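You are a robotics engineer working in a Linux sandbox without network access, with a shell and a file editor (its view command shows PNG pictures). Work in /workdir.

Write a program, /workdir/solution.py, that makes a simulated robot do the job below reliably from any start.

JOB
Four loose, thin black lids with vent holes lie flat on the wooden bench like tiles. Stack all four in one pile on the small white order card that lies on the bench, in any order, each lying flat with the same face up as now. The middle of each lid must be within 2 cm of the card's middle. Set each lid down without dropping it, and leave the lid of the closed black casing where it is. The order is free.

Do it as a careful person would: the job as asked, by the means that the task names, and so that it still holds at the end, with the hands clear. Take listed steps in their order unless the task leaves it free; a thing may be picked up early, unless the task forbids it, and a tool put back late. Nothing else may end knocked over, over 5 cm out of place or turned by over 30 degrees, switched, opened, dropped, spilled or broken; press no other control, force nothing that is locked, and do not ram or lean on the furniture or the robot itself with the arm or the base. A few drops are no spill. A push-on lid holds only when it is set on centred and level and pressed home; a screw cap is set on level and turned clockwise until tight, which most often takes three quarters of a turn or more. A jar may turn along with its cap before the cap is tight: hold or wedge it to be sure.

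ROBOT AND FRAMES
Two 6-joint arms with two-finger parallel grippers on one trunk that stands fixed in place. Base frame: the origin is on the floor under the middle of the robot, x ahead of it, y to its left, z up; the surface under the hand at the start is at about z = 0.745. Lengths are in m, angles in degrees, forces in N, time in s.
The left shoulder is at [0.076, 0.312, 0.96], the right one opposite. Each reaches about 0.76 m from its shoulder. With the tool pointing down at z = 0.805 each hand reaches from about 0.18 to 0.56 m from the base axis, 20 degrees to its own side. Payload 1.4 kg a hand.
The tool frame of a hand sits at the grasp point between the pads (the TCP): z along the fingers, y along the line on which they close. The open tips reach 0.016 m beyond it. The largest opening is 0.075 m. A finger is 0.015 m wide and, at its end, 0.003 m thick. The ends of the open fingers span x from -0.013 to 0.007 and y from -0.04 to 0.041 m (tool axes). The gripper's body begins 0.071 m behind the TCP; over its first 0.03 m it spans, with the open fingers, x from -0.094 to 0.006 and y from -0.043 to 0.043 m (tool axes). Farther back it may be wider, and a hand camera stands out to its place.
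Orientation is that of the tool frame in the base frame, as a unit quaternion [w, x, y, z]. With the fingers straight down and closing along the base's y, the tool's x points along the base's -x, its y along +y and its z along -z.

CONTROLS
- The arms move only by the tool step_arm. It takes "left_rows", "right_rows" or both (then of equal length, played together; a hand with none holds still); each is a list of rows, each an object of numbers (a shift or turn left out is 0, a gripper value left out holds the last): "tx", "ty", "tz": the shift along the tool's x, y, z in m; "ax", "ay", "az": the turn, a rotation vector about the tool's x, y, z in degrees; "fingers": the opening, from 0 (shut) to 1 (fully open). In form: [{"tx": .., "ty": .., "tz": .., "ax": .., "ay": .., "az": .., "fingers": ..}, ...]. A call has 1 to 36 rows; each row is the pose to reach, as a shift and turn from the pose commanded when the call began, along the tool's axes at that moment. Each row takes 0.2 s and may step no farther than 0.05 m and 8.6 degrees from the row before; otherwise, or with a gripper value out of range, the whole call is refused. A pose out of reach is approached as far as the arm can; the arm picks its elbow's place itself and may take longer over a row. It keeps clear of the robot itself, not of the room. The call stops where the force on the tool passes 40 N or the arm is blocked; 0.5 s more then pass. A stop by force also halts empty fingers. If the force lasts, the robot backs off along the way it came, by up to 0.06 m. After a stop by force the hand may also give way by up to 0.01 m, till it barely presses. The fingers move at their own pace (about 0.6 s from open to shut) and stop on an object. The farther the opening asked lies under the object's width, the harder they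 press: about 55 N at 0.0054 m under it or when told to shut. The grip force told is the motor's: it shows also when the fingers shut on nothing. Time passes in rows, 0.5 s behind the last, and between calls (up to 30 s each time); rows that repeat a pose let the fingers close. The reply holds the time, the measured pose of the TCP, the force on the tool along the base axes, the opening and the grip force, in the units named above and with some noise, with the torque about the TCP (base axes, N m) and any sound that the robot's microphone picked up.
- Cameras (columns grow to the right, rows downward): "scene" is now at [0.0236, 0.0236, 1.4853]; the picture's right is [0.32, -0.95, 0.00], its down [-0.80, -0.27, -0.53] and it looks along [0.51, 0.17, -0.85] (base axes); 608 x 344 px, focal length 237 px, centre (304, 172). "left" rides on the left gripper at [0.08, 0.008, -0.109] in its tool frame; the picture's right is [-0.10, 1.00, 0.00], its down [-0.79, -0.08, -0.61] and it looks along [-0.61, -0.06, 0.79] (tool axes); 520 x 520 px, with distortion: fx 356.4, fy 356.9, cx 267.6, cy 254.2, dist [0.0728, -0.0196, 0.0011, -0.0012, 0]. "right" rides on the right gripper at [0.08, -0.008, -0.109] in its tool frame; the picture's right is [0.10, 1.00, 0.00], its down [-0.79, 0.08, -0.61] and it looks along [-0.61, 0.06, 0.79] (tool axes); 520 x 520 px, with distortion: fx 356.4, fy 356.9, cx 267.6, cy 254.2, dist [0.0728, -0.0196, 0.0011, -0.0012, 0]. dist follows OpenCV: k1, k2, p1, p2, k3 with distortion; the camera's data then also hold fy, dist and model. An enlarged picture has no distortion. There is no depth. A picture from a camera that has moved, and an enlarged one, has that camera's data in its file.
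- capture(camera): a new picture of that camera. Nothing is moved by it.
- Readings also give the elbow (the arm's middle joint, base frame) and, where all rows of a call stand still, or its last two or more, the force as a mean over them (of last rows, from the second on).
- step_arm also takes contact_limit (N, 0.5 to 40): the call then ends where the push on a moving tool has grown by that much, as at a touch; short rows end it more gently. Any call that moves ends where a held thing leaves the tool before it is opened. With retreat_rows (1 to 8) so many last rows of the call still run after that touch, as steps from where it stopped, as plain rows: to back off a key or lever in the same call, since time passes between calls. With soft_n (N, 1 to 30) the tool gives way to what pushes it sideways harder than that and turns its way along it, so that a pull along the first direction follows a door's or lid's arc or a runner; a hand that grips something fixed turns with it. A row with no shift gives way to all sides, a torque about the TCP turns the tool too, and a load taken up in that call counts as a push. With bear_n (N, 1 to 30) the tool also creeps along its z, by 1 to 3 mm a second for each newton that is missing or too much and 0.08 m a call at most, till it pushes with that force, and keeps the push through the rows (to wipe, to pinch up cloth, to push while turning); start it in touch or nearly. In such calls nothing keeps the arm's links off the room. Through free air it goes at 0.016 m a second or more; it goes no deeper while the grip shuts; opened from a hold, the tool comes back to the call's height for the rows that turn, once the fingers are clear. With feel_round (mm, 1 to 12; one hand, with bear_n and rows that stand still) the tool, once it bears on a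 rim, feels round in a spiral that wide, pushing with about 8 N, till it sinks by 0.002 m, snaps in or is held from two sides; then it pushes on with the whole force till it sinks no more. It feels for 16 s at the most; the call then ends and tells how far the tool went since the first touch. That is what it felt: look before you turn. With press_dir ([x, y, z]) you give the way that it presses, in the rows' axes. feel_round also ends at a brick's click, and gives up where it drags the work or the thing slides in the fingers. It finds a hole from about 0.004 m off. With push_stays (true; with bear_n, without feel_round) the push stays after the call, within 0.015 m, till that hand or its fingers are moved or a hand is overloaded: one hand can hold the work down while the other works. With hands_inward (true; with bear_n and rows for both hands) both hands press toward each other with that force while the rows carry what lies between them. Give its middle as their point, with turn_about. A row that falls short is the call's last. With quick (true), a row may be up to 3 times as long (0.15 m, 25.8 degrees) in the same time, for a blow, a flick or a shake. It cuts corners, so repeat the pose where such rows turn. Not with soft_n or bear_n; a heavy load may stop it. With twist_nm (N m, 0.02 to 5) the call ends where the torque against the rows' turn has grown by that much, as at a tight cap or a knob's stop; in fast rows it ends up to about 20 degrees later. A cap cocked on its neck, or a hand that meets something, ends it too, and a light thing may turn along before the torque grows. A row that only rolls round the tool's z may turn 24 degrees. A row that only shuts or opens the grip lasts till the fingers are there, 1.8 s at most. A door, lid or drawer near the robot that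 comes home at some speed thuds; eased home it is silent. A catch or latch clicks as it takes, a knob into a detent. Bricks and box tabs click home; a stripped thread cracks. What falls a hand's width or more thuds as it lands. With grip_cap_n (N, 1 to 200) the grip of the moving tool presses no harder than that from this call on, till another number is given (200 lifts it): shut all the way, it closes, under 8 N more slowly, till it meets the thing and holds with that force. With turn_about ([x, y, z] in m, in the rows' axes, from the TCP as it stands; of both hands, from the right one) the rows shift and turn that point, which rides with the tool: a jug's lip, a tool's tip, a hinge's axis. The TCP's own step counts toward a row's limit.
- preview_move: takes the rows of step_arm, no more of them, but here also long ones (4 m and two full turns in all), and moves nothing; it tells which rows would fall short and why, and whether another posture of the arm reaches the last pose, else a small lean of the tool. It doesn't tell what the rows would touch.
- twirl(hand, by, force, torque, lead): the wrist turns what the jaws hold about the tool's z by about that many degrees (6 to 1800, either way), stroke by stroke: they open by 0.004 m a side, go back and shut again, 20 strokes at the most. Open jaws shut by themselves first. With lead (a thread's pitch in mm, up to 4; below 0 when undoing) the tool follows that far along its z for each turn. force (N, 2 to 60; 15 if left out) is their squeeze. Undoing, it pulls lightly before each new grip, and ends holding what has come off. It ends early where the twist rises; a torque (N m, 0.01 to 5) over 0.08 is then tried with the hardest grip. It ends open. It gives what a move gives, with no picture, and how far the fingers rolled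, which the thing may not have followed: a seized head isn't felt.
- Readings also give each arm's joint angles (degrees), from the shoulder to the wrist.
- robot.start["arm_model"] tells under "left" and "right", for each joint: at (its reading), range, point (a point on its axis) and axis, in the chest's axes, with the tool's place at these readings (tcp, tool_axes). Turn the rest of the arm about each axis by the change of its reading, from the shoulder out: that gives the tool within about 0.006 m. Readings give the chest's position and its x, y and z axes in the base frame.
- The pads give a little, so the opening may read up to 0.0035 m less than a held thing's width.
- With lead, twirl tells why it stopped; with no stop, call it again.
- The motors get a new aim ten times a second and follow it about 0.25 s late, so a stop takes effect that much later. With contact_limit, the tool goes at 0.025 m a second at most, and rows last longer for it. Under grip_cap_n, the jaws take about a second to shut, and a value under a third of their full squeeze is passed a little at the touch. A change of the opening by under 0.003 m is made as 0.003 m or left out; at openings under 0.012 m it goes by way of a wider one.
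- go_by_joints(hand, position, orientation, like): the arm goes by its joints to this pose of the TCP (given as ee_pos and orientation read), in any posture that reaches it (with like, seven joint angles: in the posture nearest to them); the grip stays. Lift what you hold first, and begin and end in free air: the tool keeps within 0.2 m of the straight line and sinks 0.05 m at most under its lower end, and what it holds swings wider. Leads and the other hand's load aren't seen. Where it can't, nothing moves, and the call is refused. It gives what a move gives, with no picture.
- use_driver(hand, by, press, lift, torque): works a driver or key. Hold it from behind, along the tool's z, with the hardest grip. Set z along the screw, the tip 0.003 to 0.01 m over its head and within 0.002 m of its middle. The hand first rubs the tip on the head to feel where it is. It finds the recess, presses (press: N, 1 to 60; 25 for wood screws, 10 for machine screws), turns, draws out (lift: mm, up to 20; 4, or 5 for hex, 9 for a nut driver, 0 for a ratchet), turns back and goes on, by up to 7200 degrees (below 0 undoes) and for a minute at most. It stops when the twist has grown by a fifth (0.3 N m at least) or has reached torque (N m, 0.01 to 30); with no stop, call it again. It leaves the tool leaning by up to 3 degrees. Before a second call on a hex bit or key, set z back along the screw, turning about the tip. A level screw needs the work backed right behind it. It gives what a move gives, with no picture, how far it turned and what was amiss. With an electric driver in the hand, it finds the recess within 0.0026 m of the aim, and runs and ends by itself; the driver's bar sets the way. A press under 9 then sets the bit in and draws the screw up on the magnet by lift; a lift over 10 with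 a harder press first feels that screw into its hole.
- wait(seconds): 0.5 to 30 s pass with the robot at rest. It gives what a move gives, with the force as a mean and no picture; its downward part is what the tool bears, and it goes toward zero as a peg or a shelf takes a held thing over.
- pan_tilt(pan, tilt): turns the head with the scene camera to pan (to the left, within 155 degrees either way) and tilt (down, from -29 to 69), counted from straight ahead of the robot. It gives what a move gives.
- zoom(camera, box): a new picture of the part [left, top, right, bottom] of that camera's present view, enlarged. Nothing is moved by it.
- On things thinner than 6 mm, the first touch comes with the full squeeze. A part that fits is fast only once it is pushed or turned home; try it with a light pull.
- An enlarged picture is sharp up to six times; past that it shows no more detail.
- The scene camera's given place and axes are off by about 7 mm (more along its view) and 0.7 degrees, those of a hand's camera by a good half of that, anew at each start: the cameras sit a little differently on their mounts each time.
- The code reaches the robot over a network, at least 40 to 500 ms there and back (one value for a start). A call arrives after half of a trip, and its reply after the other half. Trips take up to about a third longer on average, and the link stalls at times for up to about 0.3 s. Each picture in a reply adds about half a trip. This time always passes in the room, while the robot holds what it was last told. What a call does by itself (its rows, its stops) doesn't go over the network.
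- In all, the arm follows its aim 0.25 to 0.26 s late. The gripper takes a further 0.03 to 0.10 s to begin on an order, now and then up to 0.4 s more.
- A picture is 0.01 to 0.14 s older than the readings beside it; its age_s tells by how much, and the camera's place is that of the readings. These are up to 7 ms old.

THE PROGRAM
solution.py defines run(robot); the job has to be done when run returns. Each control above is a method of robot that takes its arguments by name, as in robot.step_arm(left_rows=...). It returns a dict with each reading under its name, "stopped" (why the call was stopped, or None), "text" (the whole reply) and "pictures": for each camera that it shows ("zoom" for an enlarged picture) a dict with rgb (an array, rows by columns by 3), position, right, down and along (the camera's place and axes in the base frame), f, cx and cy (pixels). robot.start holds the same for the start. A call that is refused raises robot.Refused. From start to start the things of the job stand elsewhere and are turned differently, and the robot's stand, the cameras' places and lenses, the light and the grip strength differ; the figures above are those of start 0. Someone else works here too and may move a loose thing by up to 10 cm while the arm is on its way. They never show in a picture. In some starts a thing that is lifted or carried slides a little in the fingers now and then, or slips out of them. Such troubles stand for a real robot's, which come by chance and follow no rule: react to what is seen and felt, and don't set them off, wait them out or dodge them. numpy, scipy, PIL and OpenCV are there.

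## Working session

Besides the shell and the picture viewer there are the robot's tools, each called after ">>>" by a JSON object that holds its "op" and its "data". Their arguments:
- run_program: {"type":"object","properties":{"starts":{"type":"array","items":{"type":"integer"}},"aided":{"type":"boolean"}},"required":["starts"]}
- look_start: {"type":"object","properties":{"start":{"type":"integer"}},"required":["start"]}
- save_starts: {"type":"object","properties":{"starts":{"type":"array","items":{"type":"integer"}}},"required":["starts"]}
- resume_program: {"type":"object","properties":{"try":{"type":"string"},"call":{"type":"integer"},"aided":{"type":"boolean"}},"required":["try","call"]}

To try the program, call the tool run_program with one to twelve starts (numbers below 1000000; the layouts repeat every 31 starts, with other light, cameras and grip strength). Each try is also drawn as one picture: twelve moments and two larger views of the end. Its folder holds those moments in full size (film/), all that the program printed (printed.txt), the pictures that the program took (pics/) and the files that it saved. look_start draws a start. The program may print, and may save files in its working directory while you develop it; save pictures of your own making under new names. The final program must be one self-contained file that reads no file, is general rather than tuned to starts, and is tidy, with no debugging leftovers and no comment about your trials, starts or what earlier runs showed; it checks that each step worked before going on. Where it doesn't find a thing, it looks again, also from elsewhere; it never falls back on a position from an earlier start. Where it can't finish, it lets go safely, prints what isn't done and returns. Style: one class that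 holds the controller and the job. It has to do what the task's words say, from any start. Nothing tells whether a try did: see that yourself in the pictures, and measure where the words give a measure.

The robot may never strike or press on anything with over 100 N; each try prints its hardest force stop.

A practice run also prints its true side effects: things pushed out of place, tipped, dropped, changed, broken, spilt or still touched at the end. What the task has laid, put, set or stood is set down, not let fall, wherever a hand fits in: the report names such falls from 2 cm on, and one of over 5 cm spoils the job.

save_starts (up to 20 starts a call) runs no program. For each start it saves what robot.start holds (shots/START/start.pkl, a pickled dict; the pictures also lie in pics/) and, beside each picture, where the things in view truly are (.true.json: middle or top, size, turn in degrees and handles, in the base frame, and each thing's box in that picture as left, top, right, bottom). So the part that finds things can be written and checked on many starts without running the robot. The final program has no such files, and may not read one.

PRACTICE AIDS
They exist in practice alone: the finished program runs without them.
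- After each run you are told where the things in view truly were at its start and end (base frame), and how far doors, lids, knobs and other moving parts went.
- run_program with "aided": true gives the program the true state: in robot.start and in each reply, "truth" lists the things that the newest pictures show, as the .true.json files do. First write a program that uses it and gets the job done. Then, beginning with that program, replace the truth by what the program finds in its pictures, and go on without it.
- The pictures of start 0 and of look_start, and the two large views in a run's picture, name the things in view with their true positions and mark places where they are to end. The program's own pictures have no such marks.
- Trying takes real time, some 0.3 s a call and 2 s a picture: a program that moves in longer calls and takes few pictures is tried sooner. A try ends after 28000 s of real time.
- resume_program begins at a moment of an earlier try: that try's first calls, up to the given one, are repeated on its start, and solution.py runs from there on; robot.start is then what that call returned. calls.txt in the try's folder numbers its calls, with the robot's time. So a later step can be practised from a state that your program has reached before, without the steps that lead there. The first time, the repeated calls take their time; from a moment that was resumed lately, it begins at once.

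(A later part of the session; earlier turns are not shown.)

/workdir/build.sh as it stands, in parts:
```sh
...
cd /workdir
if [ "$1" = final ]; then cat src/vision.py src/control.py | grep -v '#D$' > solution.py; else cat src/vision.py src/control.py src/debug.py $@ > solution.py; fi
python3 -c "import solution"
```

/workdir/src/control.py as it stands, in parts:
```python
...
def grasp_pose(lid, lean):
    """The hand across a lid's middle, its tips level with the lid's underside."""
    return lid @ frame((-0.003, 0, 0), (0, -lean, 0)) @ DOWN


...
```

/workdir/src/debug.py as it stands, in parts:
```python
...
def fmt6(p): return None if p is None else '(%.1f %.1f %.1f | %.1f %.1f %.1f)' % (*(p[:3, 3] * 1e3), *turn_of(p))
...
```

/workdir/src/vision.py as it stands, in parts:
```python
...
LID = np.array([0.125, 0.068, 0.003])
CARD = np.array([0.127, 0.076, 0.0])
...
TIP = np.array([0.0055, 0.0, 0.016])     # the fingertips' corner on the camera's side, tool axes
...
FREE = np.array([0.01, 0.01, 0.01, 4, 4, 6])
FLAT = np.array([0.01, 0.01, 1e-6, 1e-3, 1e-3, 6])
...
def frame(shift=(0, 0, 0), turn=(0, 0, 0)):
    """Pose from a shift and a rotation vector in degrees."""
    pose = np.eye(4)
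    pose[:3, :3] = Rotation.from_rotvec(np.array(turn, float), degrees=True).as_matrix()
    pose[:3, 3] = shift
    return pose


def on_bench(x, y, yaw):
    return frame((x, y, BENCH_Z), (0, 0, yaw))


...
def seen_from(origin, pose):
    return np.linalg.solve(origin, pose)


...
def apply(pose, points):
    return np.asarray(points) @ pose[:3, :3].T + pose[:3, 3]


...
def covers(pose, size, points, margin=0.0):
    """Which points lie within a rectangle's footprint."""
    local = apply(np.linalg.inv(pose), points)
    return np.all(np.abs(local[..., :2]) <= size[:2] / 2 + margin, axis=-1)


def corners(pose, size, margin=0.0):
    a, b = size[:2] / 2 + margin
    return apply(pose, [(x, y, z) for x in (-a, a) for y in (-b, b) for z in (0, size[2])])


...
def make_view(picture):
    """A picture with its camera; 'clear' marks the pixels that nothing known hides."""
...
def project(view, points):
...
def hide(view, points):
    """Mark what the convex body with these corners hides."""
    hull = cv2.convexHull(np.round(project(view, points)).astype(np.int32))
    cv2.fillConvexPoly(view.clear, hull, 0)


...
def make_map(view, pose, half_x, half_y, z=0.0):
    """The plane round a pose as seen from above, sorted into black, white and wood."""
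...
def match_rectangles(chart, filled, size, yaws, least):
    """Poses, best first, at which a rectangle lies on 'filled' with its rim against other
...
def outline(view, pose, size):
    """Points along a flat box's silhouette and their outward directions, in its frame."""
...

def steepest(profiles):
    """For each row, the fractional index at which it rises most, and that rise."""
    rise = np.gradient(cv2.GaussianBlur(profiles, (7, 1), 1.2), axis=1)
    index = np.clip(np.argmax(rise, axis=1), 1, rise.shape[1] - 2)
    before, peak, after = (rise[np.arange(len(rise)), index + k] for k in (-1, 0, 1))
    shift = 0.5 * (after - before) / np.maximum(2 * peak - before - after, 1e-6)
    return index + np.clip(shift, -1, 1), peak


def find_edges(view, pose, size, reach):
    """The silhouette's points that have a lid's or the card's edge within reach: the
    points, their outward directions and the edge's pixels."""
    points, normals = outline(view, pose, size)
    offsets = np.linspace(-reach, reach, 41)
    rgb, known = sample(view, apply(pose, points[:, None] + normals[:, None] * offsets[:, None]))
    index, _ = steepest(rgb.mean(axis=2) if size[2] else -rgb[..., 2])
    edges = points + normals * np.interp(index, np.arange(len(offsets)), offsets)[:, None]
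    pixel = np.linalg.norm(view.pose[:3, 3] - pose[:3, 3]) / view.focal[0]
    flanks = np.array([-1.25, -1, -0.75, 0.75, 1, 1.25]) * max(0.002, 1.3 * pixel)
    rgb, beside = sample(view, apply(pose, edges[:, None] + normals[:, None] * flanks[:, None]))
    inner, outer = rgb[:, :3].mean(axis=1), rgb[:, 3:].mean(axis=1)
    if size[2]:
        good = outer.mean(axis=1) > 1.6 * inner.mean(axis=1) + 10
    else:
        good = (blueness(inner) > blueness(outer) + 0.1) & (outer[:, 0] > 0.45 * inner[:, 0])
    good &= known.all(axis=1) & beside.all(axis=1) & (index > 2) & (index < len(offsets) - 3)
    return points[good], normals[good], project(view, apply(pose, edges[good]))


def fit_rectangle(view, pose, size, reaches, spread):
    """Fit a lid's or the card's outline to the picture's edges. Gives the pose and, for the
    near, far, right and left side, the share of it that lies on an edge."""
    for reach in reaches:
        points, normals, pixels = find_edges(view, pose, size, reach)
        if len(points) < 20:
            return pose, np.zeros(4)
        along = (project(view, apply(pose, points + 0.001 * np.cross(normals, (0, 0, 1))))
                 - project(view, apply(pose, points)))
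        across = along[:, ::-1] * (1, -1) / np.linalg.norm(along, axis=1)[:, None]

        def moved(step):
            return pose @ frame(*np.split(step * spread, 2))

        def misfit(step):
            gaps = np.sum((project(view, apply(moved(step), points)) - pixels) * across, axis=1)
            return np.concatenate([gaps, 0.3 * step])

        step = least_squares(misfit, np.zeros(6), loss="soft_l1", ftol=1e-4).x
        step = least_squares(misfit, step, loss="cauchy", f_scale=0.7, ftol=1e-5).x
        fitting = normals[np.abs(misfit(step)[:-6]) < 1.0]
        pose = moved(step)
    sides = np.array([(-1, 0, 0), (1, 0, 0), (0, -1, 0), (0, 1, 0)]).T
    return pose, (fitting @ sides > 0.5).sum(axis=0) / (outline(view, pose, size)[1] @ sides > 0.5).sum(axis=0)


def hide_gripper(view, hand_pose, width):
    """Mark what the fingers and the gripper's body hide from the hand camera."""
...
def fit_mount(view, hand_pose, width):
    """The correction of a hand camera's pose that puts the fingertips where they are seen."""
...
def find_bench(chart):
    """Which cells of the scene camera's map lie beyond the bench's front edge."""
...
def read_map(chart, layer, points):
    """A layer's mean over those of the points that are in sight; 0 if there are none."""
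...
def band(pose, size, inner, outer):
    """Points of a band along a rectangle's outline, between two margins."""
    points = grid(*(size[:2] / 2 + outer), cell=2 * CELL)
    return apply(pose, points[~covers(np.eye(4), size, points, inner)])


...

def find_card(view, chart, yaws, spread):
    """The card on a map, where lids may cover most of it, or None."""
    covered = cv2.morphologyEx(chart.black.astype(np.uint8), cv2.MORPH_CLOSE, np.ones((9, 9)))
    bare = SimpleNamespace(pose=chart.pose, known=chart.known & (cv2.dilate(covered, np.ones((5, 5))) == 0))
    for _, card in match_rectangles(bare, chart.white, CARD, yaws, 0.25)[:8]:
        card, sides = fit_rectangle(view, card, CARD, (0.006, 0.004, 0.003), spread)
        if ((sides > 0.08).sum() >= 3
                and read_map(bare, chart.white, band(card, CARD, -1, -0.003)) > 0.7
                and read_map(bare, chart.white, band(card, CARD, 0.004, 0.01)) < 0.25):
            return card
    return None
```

```bash
cd /workdir; grep ' S \|mount' runs/007_start4/log.txt | sed 's/^\[[0-9]*\] S//; s/  */ /g'
```

```text
[6] mount right [ 0.51 -0.36 0.75] (1.2 -0.7 6.8 | 0.0 0.0 -0.2)
 y aim [-3.4 0.3 10.9] read (-5.4 0.3 13.9 | 0.0 -0.4 0.2) true (-5.4 -0.0 14.0 | 0.1 -0.4 0.2) [-3.4, 0.1, 0.8]
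 y aim [-3.4 1.3 10.9] read (-4.8 1.0 14.3 | 0.1 -0.5 0.2) true (-4.6 0.2 14.3 | 0.0 -0.4 0.2) [-3.8, -0.1, 2.0]
 y aim [-3.4 2.3 10.9] read (-5.1 1.5 13.6 | 0.1 -0.4 0.3) true (-4.9 0.1 13.9 | 0.1 -0.4 0.2) [-1.6, -0.6, 1.2]
 y aim [-3.4 3.3 10.9] read (-5.1 2.1 13.6 | 0.1 -0.4 0.4) true (-4.7 0.1 13.8 | 0.1 -0.4 0.2) [-3.2, -1.8, 0.5]
 y aim [-3.4 4.3 10.9] read (-4.6 2.4 13.0 | 0.1 -0.4 0.3) true (-4.1 0.4 13.0 | 0.0 -0.4 0.1) [-4.0, -1.5, 0.6]
 y aim [-3.4 3.3 10.9] read (-4.6 2.2 13.0 | 0.1 -0.4 0.3) true (-4.1 0.4 13.0 | 0.1 -0.4 0.1) [-2.8, -0.9, -0.2]
 y aim [-3.4 2.3 10.9] read (-4.5 1.8 13.0 | 0.0 -0.4 0.3) true (-4.1 0.4 13.0 | -0.0 -0.4 0.1) [-2.5, -0.2, 1.0]
 y aim [-3.4 1.3 10.9] read (-4.2 1.2 13.1 | 0.1 -0.4 0.2) true (-4.1 0.4 13.0 | 0.0 -0.4 0.1) [-2.1, -0.7, 1.6]
 y aim [-3.4 0.3 10.9] read (-4.0 0.9 13.1 | 0.1 -0.4 0.1) true (-4.1 0.4 13.0 | 0.0 -0.4 0.1) [-2.5, 0.3, 0.1]
 y aim [-3.4 -0.7 10.9] read (-4.0 0.7 13.1 | 0.1 -0.4 0.1) true (-4.1 0.4 13.0 | 0.0 -0.4 0.1) [-1.9, 0.0, 1.6]
 y aim [-3.4 -1.7 10.9] read (-3.9 -0.0 13.0 | 0.0 -0.4 0.1) true (-3.9 -0.3 13.0 | 0.0 -0.4 0.1) [-2.1, 0.9, 0.6]
 y aim [-3.4 -2.7 10.9] read (-3.5 -0.5 12.9 | 0.0 -0.4 0.0) true (-3.5 -0.8 13.0 | -0.0 -0.4 0.1) [0.6, 0.9, 0.5]
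 y aim [-3.4 -3.7 10.9] read (-2.9 -2.2 12.9 | 0.0 -0.4 0.0) true (-3.1 -2.1 13.0 | 0.0 -0.5 0.1) [-0.8, 1.0, 1.4]
 y aim [-3.4 -4.7 10.9] read (-3.1 -2.8 12.9 | -0.0 -0.4 0.0) true (-2.9 -2.9 13.0 | -0.1 -0.4 0.1) [-0.3, 0.6, 1.1]
 c aim [-3.4 -2.6 10.9] read (-3.1 -2.2 12.9 | 0.0 -0.4 0.1) true (-2.9 -3.0 13.0 | 0.0 -0.4 0.1) [-1.0, 0.0, 1.3]
 c aim [-3.4 -0.5 10.9] read (-3.4 -1.1 12.9 | 0.0 -0.4 0.2) true (-2.9 -3.0 13.0 | -0.0 -0.4 0.1) [-1.1, -0.8, 0.5]
 c aim [-3.4 1.5 10.9] read (-3.8 0.2 12.7 | 0.0 -0.4 0.3) true (-3.2 -1.8 13.0 | -0.1 -0.4 0.1) [-0.4, -1.2, 0.8]
 c aim [-3.4 2.8 10.9] read (-3.8 0.2 12.6 | 0.0 -0.4 0.3) true (-3.2 -1.8 13.0 | 0.0 -0.4 0.1) [-3.5, -1.3, 0.8]
 c aim [-3.4 4.1 10.9] read (-4.4 1.8 12.7 | 0.0 -0.4 0.3) true (-3.7 -0.1 13.0 | 0.1 -0.4 0.1) [-2.8, -1.2, 0.7]
 z aim [-3.4 4.1 6.9] read (-4.2 2.2 9.2 | 0.0 -0.4 0.4) true (-3.5 0.2 9.4 | 0.1 -0.4 0.1) [-2.3, -2.0, 1.0]
 z aim [-3.4 4.1 2.9] read (-3.6 2.7 5.7 | 0.1 -0.5 0.4) true (-2.7 0.6 5.7 | -0.1 -0.5 0.1) [-2.4, -1.8, 2.9]
 z aim [-3.4 4.1 -0.1] read (-3.0 3.8 2.3 | 0.1 -0.5 0.4) true (-2.1 1.6 2.4 | 0.0 -0.6 0.2) [-2.7, -2.3, 1.0]
 z aim [-3.4 4.1 -2.1] read (-3.2 3.8 0.6 | 0.1 -0.5 0.4) true (-2.1 1.6 0.8 | -0.0 -0.5 0.2) [-1.2, -1.5, 2.4]
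 z aim [-3.4 4.1 -4.1] read (-3.3 3.8 0.5 | 0.1 -0.5 0.4) true (-2.1 1.6 0.8 | 0.1 -0.5 0.2) [-2.1, -1.1, 3.8]
 z aim [-3.4 4.1 -6.1] read (-3.2 3.4 0.4 | 0.1 -0.5 0.3) true (-2.1 1.6 0.8 | 0.1 -0.5 0.2) [-2.6, -1.2, 4.0]
 z aim [-3.4 4.1 -8.1] read (-3.3 3.7 0.2 | 0.1 -0.5 0.4) true (-2.1 1.6 0.8 | 0.1 -0.5 0.2) [-3.3, -0.9, 6.3]
 z aim [ -3.4 4.1 -11.1] read (-3.0 3.4 0.3 | 0.1 -0.5 0.3) true (-2.1 1.6 0.8 | 0.2 -0.5 0.2) [-3.8, -1.4, 6.8]
 z aim [ -3.4 4.1 -14.1] read (-3.2 3.6 0.2 | 0.1 -0.5 0.3) true (-2.1 1.7 0.8 | 0.1 -0.6 0.2) [-3.7, -1.5, 7.9]
 z aim [ -3.4 4.1 -17.1] read (-3.2 3.5 -0.6 | 0.1 -0.3 0.3) true (-2.1 1.7 0.8 | 0.2 -0.4 0.2) [-5.4, -1.4, 10.2]
 grip 0.0665 aim [ -3.4 4.1 -17.1] read (-2.8 3.3 -0.6 | 0.1 -0.3 0.3) true (-1.8 0.2 0.7 | 0.0 -0.4 -0.1) [-4.4, -0.5, 10.4]
 up 0.0665 aim [-3.4 4.1 22.9] read (-9.4 0.8 15.2 | -0.3 1.0 0.4) true (-1.7 0.2 0.6 | 0.1 -0.3 -0.1) [0.0, -0.3, -1.4]
 dn aim [ -3.4 4.1 -13.1] read (-0.6 4.0 -0.2 | 0.1 -0.5 0.3) true (-1.7 0.1 0.6 | 0.6 -0.8 -0.1) [-4.1, -0.1, 8.7]
[82] mount left [0.45 0.35 0.75] (0.4 -4.6 2.2 | 0.1 0.0 0.1)
 y aim [-6.7 3.6 8.6] read (-4.6 -0.5 15.3 | -0.1 -0.2 0.2) true (-4.7 -0.5 15.3 | -0.1 -0.3 0.3) [1.3, -1.1, 1.3]
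 y aim [-6.7 4.6 8.6] read (-6.4 1.0 13.0 | 0.1 0.0 0.3) true (-6.5 0.8 12.8 | 0.1 0.0 0.3) [1.4, -1.2, 1.1]
 y aim [-6.7 5.6 8.6] read (-5.3 2.7 13.0 | 0.1 -0.0 0.4) true (-5.6 2.5 12.8 | 0.1 -0.0 0.4) [-2.8, 0.9, 1.4]
 y aim [-6.7 6.6 8.6] read (-5.7 3.2 12.2 | 0.1 -0.0 0.4) true (-5.8 3.1 12.0 | 0.1 0.0 0.4) [1.3, -1.2, 0.4]
 y aim [-6.7 7.6 8.6] read (-5.7 5.2 11.5 | 0.2 0.1 0.4) true (-5.6 5.0 11.3 | 0.3 0.1 0.4) [0.0, -0.1, 0.3]
 y aim [-6.7 6.6 8.6] read (-5.8 5.0 11.5 | 0.2 0.1 0.4) true (-5.7 5.1 11.4 | 0.2 0.1 0.5) [2.1, -0.7, 0.5]
 y aim [-6.7 5.6 8.6] read (-5.9 4.6 11.5 | 0.2 0.1 0.3) true (-5.7 5.1 11.3 | 0.2 0.1 0.5) [0.3, 0.8, 1.1]
 y aim [-6.7 4.6 8.6] read (-6.5 3.6 11.7 | 0.2 0.1 0.3) true (-5.7 5.1 11.3 | 0.2 0.1 0.4) [-2.7, 1.9, 1.0]
 y aim [-6.7 3.6 8.6] read (-6.5 3.6 11.7 | 0.2 0.1 0.3) true (-5.7 5.1 11.3 | 0.2 0.1 0.5) [-3.3, 1.7, 0.3]
 y aim [-6.7 2.6 8.6] read (-6.0 2.0 12.6 | 0.2 0.0 0.2) true (-4.8 4.7 12.7 | 0.2 0.0 0.5) [-4.9, 3.1, 1.1]
 y aim [-6.7 1.6 8.6] read (-5.8 2.1 12.7 | 0.1 -0.0 0.2) true (-4.8 4.7 12.7 | 0.3 -0.0 0.5) [-4.3, 2.6, 0.5]
 y aim [-6.7 0.6 8.6] read (-5.3 1.4 13.3 | 0.1 -0.1 0.1) true (-4.0 4.0 13.1 | 0.1 -0.1 0.4) [-4.2, 4.0, 1.5]
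 y aim [-6.7 -0.4 8.6] read (-5.7 0.6 12.9 | 0.1 -0.1 0.1) true (-4.5 3.2 12.8 | 0.1 -0.1 0.3) [-6.1, 4.3, 1.7]
 y aim [-6.7 -1.4 8.6] read (-4.7 -1.2 13.6 | 0.1 -0.2 0.0) true (-3.6 1.8 13.6 | 0.1 -0.2 0.3) [-2.0, 2.8, 1.9]
 c aim [-6.7 -2.7 8.6] read (-5.4 -2.7 13.7 | 0.1 -0.2 -0.0) true (-4.2 0.4 13.7 | 0.1 -0.2 0.3) [-9.4, 6.7, 1.4]
 z aim [-6.7 -2.7 4.6] read (-6.3 -1.9 9.3 | 0.2 0.1 -0.0) true (-5.0 0.7 9.1 | 0.4 0.1 0.3) [-4.2, 3.2, 0.5]
 z aim [-6.7 -2.7 0.6] read (-6.4 -2.2 5.5 | 0.3 0.3 -0.0) true (-5.0 0.7 5.2 | 0.4 0.3 0.3) [-4.4, 2.5, 1.0]
 z aim [-6.7 -2.7 -2.4] read (-6.2 -2.4 2.5 | 0.3 0.2 -0.0) true (-4.3 0.4 2.4 | 0.3 0.2 0.2) [-4.1, 3.5, 1.1]
 z aim [-6.7 -2.7 -4.4] read (-4.0 -3.4 2.7 | 0.1 -0.2 -0.0) true (-2.3 -0.5 2.8 | 0.1 -0.3 0.3) [-0.3, 0.5, 1.2]
 z aim [-6.7 -2.7 -6.4] read (-4.5 -3.0 1.6 | 0.1 -0.1 0.0) true (-2.8 -0.3 1.6 | 0.2 -0.1 0.3) [-3.8, 2.1, 2.5]
 z aim [-6.7 -2.7 -8.4] read (-4.4 -2.8 1.3 | 0.1 -0.1 0.0) true (-2.8 -0.3 1.6 | 0.2 -0.2 0.3) [-5.6, 3.2, 3.3]
 z aim [ -6.7 -2.7 -10.4] read (-4.6 -3.2 1.3 | 0.1 -0.1 -0.0) true (-2.8 -0.3 1.6 | 0.2 -0.2 0.3) [-4.0, 3.0, 2.5]
 z aim [ -6.7 -2.7 -13.4] read (-4.6 -2.7 0.8 | 0.1 -0.1 0.0) true (-2.7 -0.3 1.6 | 0.1 -0.1 0.3) [-6.5, 3.1, 4.9]
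 z aim [ -6.7 -2.7 -16.4] read (-4.5 -2.6 0.5 | 0.1 -0.1 0.0) true (-2.7 -0.3 1.6 | 0.2 -0.2 0.3) [-11.2, 6.2, 6.0]
 z aim [ -6.7 -2.7 -19.4] read (-4.6 -2.6 0.3 | 0.2 -0.0 0.0) true (-2.7 -0.4 1.6 | 0.2 -0.2 0.2) [-8.2, 5.5, 6.6]
 grip 0.0665 aim [ -6.7 -2.7 -19.4] read (-0.7 -5.1 0.3 | -0.2 -1.0 0.1) true (-2.1 0.1 1.2 | 0.2 -1.1 0.4) [-6.7, 4.2, 4.4]
 up 0.0665 aim [-6.7 -2.7 20.6] read (-10.9 0.5 8.2 | 0.9 1.3 0.1) true (-2.2 0.2 1.2 | 0.2 -0.9 0.4) [4.5, -2.0, -3.0]
 dn aim [ -6.7 -2.7 -15.4] read (-0.5 -5.5 0.6 | -0.3 -1.2 0.1) true (-2.2 0.2 1.1 | 0.2 -1.2 0.4) [-5.3, 3.8, 4.5]
```

```bash
cd /workdir; python3 - <<'E'
s=open('src/vision.py').read()
a=s.index("def find_card(")
s=s[:a]+'''def find_card(view, chart, yaws, spread):
    """The card on a map, where lids may cover most of it, or None."""
    covered = cv2.morphologyEx(chart.black.astype(np.uint8), cv2.MORPH_CLOSE, np.ones((9, 9)))
    bare = SimpleNamespace(pose=chart.pose, known=chart.known & (cv2.dilate(covered, np.ones((5, 5))) == 0))
    white = chart.points[chart.white & bare.known]
    matches = [card for _, card in match_rectangles(bare, chart.white, CARD, yaws, 0.05)
               if covers(card, CARD, white).sum() > 150]
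    for card in matches[:4]:
        card, sides = fit_rectangle(view, card, CARD, (0.006, 0.004, 0.003), spread)
        log('   card?', sides, read_map(bare, chart.white, band(card, CARD, -1, -0.002)), read_map(bare, chart.white, band(card, CARD, 0.003, 0.01)))  #D
        if (sides[:2].max() > 0.08 and sides[2:].max() > 0.08
                and read_map(bare, chart.white, band(card, CARD, -1, -0.002)) > 0.7
                and read_map(bare, chart.white, band(card, CARD, 0.003, 0.01)) < 0.15):
            return card
    return None
'''
s=s.replace('''def steepest(profiles):
    """For each row, the fractional index at which it rises most, and that rise."""
    rise = np.gradient(cv2.GaussianBlur(profiles, (7, 1), 1.2), axis=1)
''','''def steepest(profiles, known):
    """For each row, the fractional index at which its known part rises most."""
    rise = np.gradient(cv2.GaussianBlur(profiles, (7, 1), 1.2), axis=1) * known
''').replace("return index + np.clip(shift, -1, 1), peak","return index + np.clip(shift, -1, 1)")
s=s.replace("""    index, _ = steepest(rgb.mean(axis=2) if size[2] else -rgb[..., 2])
""","""    index = steepest(rgb.mean(axis=2) if size[2] else 0.6 * rgb[..., 0] - rgb[..., 2], known)
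""").replace("good &= known.all(axis=1) & beside.all(axis=1)","good &= beside.all(axis=1)").replace("if len(points) < 20:","if len(points) < 14:")
open('src/vision.py','w').write(s)
E
cat > off.py <<'E'
import sys,pickle,glob,time
exec(open('src/vision.py').read()+open('src/control.py').read()+open('src/debug.py').read())
print=_print
def log(*a): print(*a)
def load(run):
    C=pickle.load(open(glob.glob('runs/'+run)[0]+'/calls.pkl','rb'))
    return C
def pic(C,i):
    p=dict(list(C[i][2]['pictures'].values())[0]);p['rgb']=cv2.imdecode(p['rgb'],1);return p
def hp(r,h):
    P=np.eye(4);q=r[h+'_orientation'];P[:3,:3]=Rotation.from_quat(q[1:]+q[:1]).as_matrix();P[:3,3]=r[h+'_ee_pos'];return P@frame(TIP)
def handview(C,i):
    h=C[i][1]['camera'];p=dict(C[0][2]['pictures'][h]);p['rgb']=np.zeros((2,2,3))
    cam=seen_from(hp(C[0][2],h),make_view(p).pose)
    for j,c in enumerate(C):
        if c[0]=='capture' and c[1]['camera']==h:
            v=make_view(pic(C,j));m=fit_mount(v,v.pose@np.linalg.inv(cam),.0751)
            if m is not None: break
    v=make_view(pic(C,i));at=v.pose@np.linalg.inv(cam);v.pose=v.pose@m
    w=[c[2][h+'_width'] for c in C[:i] if h+'_width' in c[2]][-1]
    hide_gripper(v,at,w);return v,at
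def mapim(m): return np.dstack([m.white*255+~m.known*90,m.wood*128+m.white*255,(~m.black&m.known)*200]).astype(np.uint8)
def draw(v,*items):
    im=v.rgb[...,::-1].astype(np.uint8).copy()
    for p,size in items:
        if p is not None:
            for u in project(v,apply(p,outline(v,p,size)[0])): cv2.circle(im,tuple(np.round(u).astype(int).tolist()),0,(0,0,255) if size[2] else (0,200,0),-1)
    return im
E
cat > t5.py <<'E'
exec(open('off.py').read())
C=load('006*');ims=[];ms=[]
for i in (24,32,58,63,89,95):
    v,at=handview(C,i)
    held,s=fit_rectangle(v,at@np.linalg.inv(grasp_pose(np.eye(4),2)),LID,(.004,.002),FREE*.2)
    hide(v,corners(held,LID,.001))
    E=frame((.444,.057,.745),(-.5,-2.9,-2))@frame(turn=(0,0,-19))
    m=make_map(v,E,.12,.12);c=find_card(v,m,np.arange(-9,10,3),np.array([.01,.01,.004,1.5,1.5,4]))
    print(i,None if c is None else (fmt6(seen_from(E,c)),fmt6(seen_from(c@frame(turn=(0,0,19)),held))))
    ims.append(cv2.resize(draw(v,(held,LID),(c,CARD)),(241,241),interpolation=cv2.INTER_AREA));ms.append(mapim(m))
for i in (38,69,101):
    v=make_view(pic(C,i));m=make_map(v,on_bench(.52,0,0),.32,.7,.0015);m.bench=find_bench(m);m.white&=m.bench
    print(i,fmt6(find_card(v,m,np.arange(-90,90,5),FLAT)))
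cv2.imwrite('pics/a.png',np.vstack([np.hstack(ims),np.hstack(ms)]))
E
python3 t5.py
```

```text
   card? [0.26 0.   0.23 0.27] 1.0 0.0
24 ('(-1.7 -2.8 1.5 | 0.1 0.1 0.2)', '(3.7 3.9 21.5 | 0.1 0.6 11.7)')
   card? [0.44 0.03 0.13 0.35] 0.9959839357429718 0.0
32 ('(-2.5 -3.1 1.1 | -0.9 0.1 0.2)', '(6.0 0.6 0.1 | 0.7 -0.4 11.7)')
   card? [0.38 0.   0.   0.35] 1.0 0.0
58 ('(-0.4 -1.4 0.6 | 0.0 0.1 0.5)', '(-6.6 -5.8 25.7 | -1.3 1.7 11.6)')
   card? [0.38 0.   0.   0.33] 0.9844559585492227 0.0
63 ('(-2.0 -2.0 0.6 | 0.0 0.2 0.5)', '(-6.0 -3.8 13.8 | -1.0 3.3 11.5)')
   card? [0.24 0.03 0.3  0.22] 1.0 0.0
89 ('(-1.0 -3.1 1.7 | -0.4 -0.0 0.3)', '(9.9 5.7 28.4 | 1.6 1.2 11.5)')
   card? [0.29 0.   0.22 0.37] 1.0 0.0
95 ('(-2.1 -3.1 0.6 | -0.0 0.1 0.2)', '(10.8 1.5 11.0 | 1.2 4.4 12.4)')
   card? [0.91 0.85 0.7  0.65] 0.7498020585906572 0.0
38 (443.9 57.0 745.0 | 0.0 -0.0 -19.1)
   card? [0.97 0.   0.03 0.  ] 0.9943848902501277 0.4280936454849498
   card? [0.   0.94 0.18 0.  ] 0.97534516765286 0.38904899135446686
   card? [0.94 0.   0.37 0.  ] 0.9957850368809273 0.417910447761194
   card? [0.   1.   0.27 0.  ] 0.99679658302189 0.4117647058823529
69 None
   card? [0.97 0.   0.05 0.  ] 0.9953416149068323 0.4417910447761194
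   card? [0.   0.91 0.17 0.  ] 0.9711632453567938 0.3835227272727273
   card? [0.94 0.   0.37 0.  ] 0.9957850368809273 0.41124260355029585
   card? [0.   1.   0.28 0.  ] 0.9962845010615711 0.40512820512820513
101 None
```

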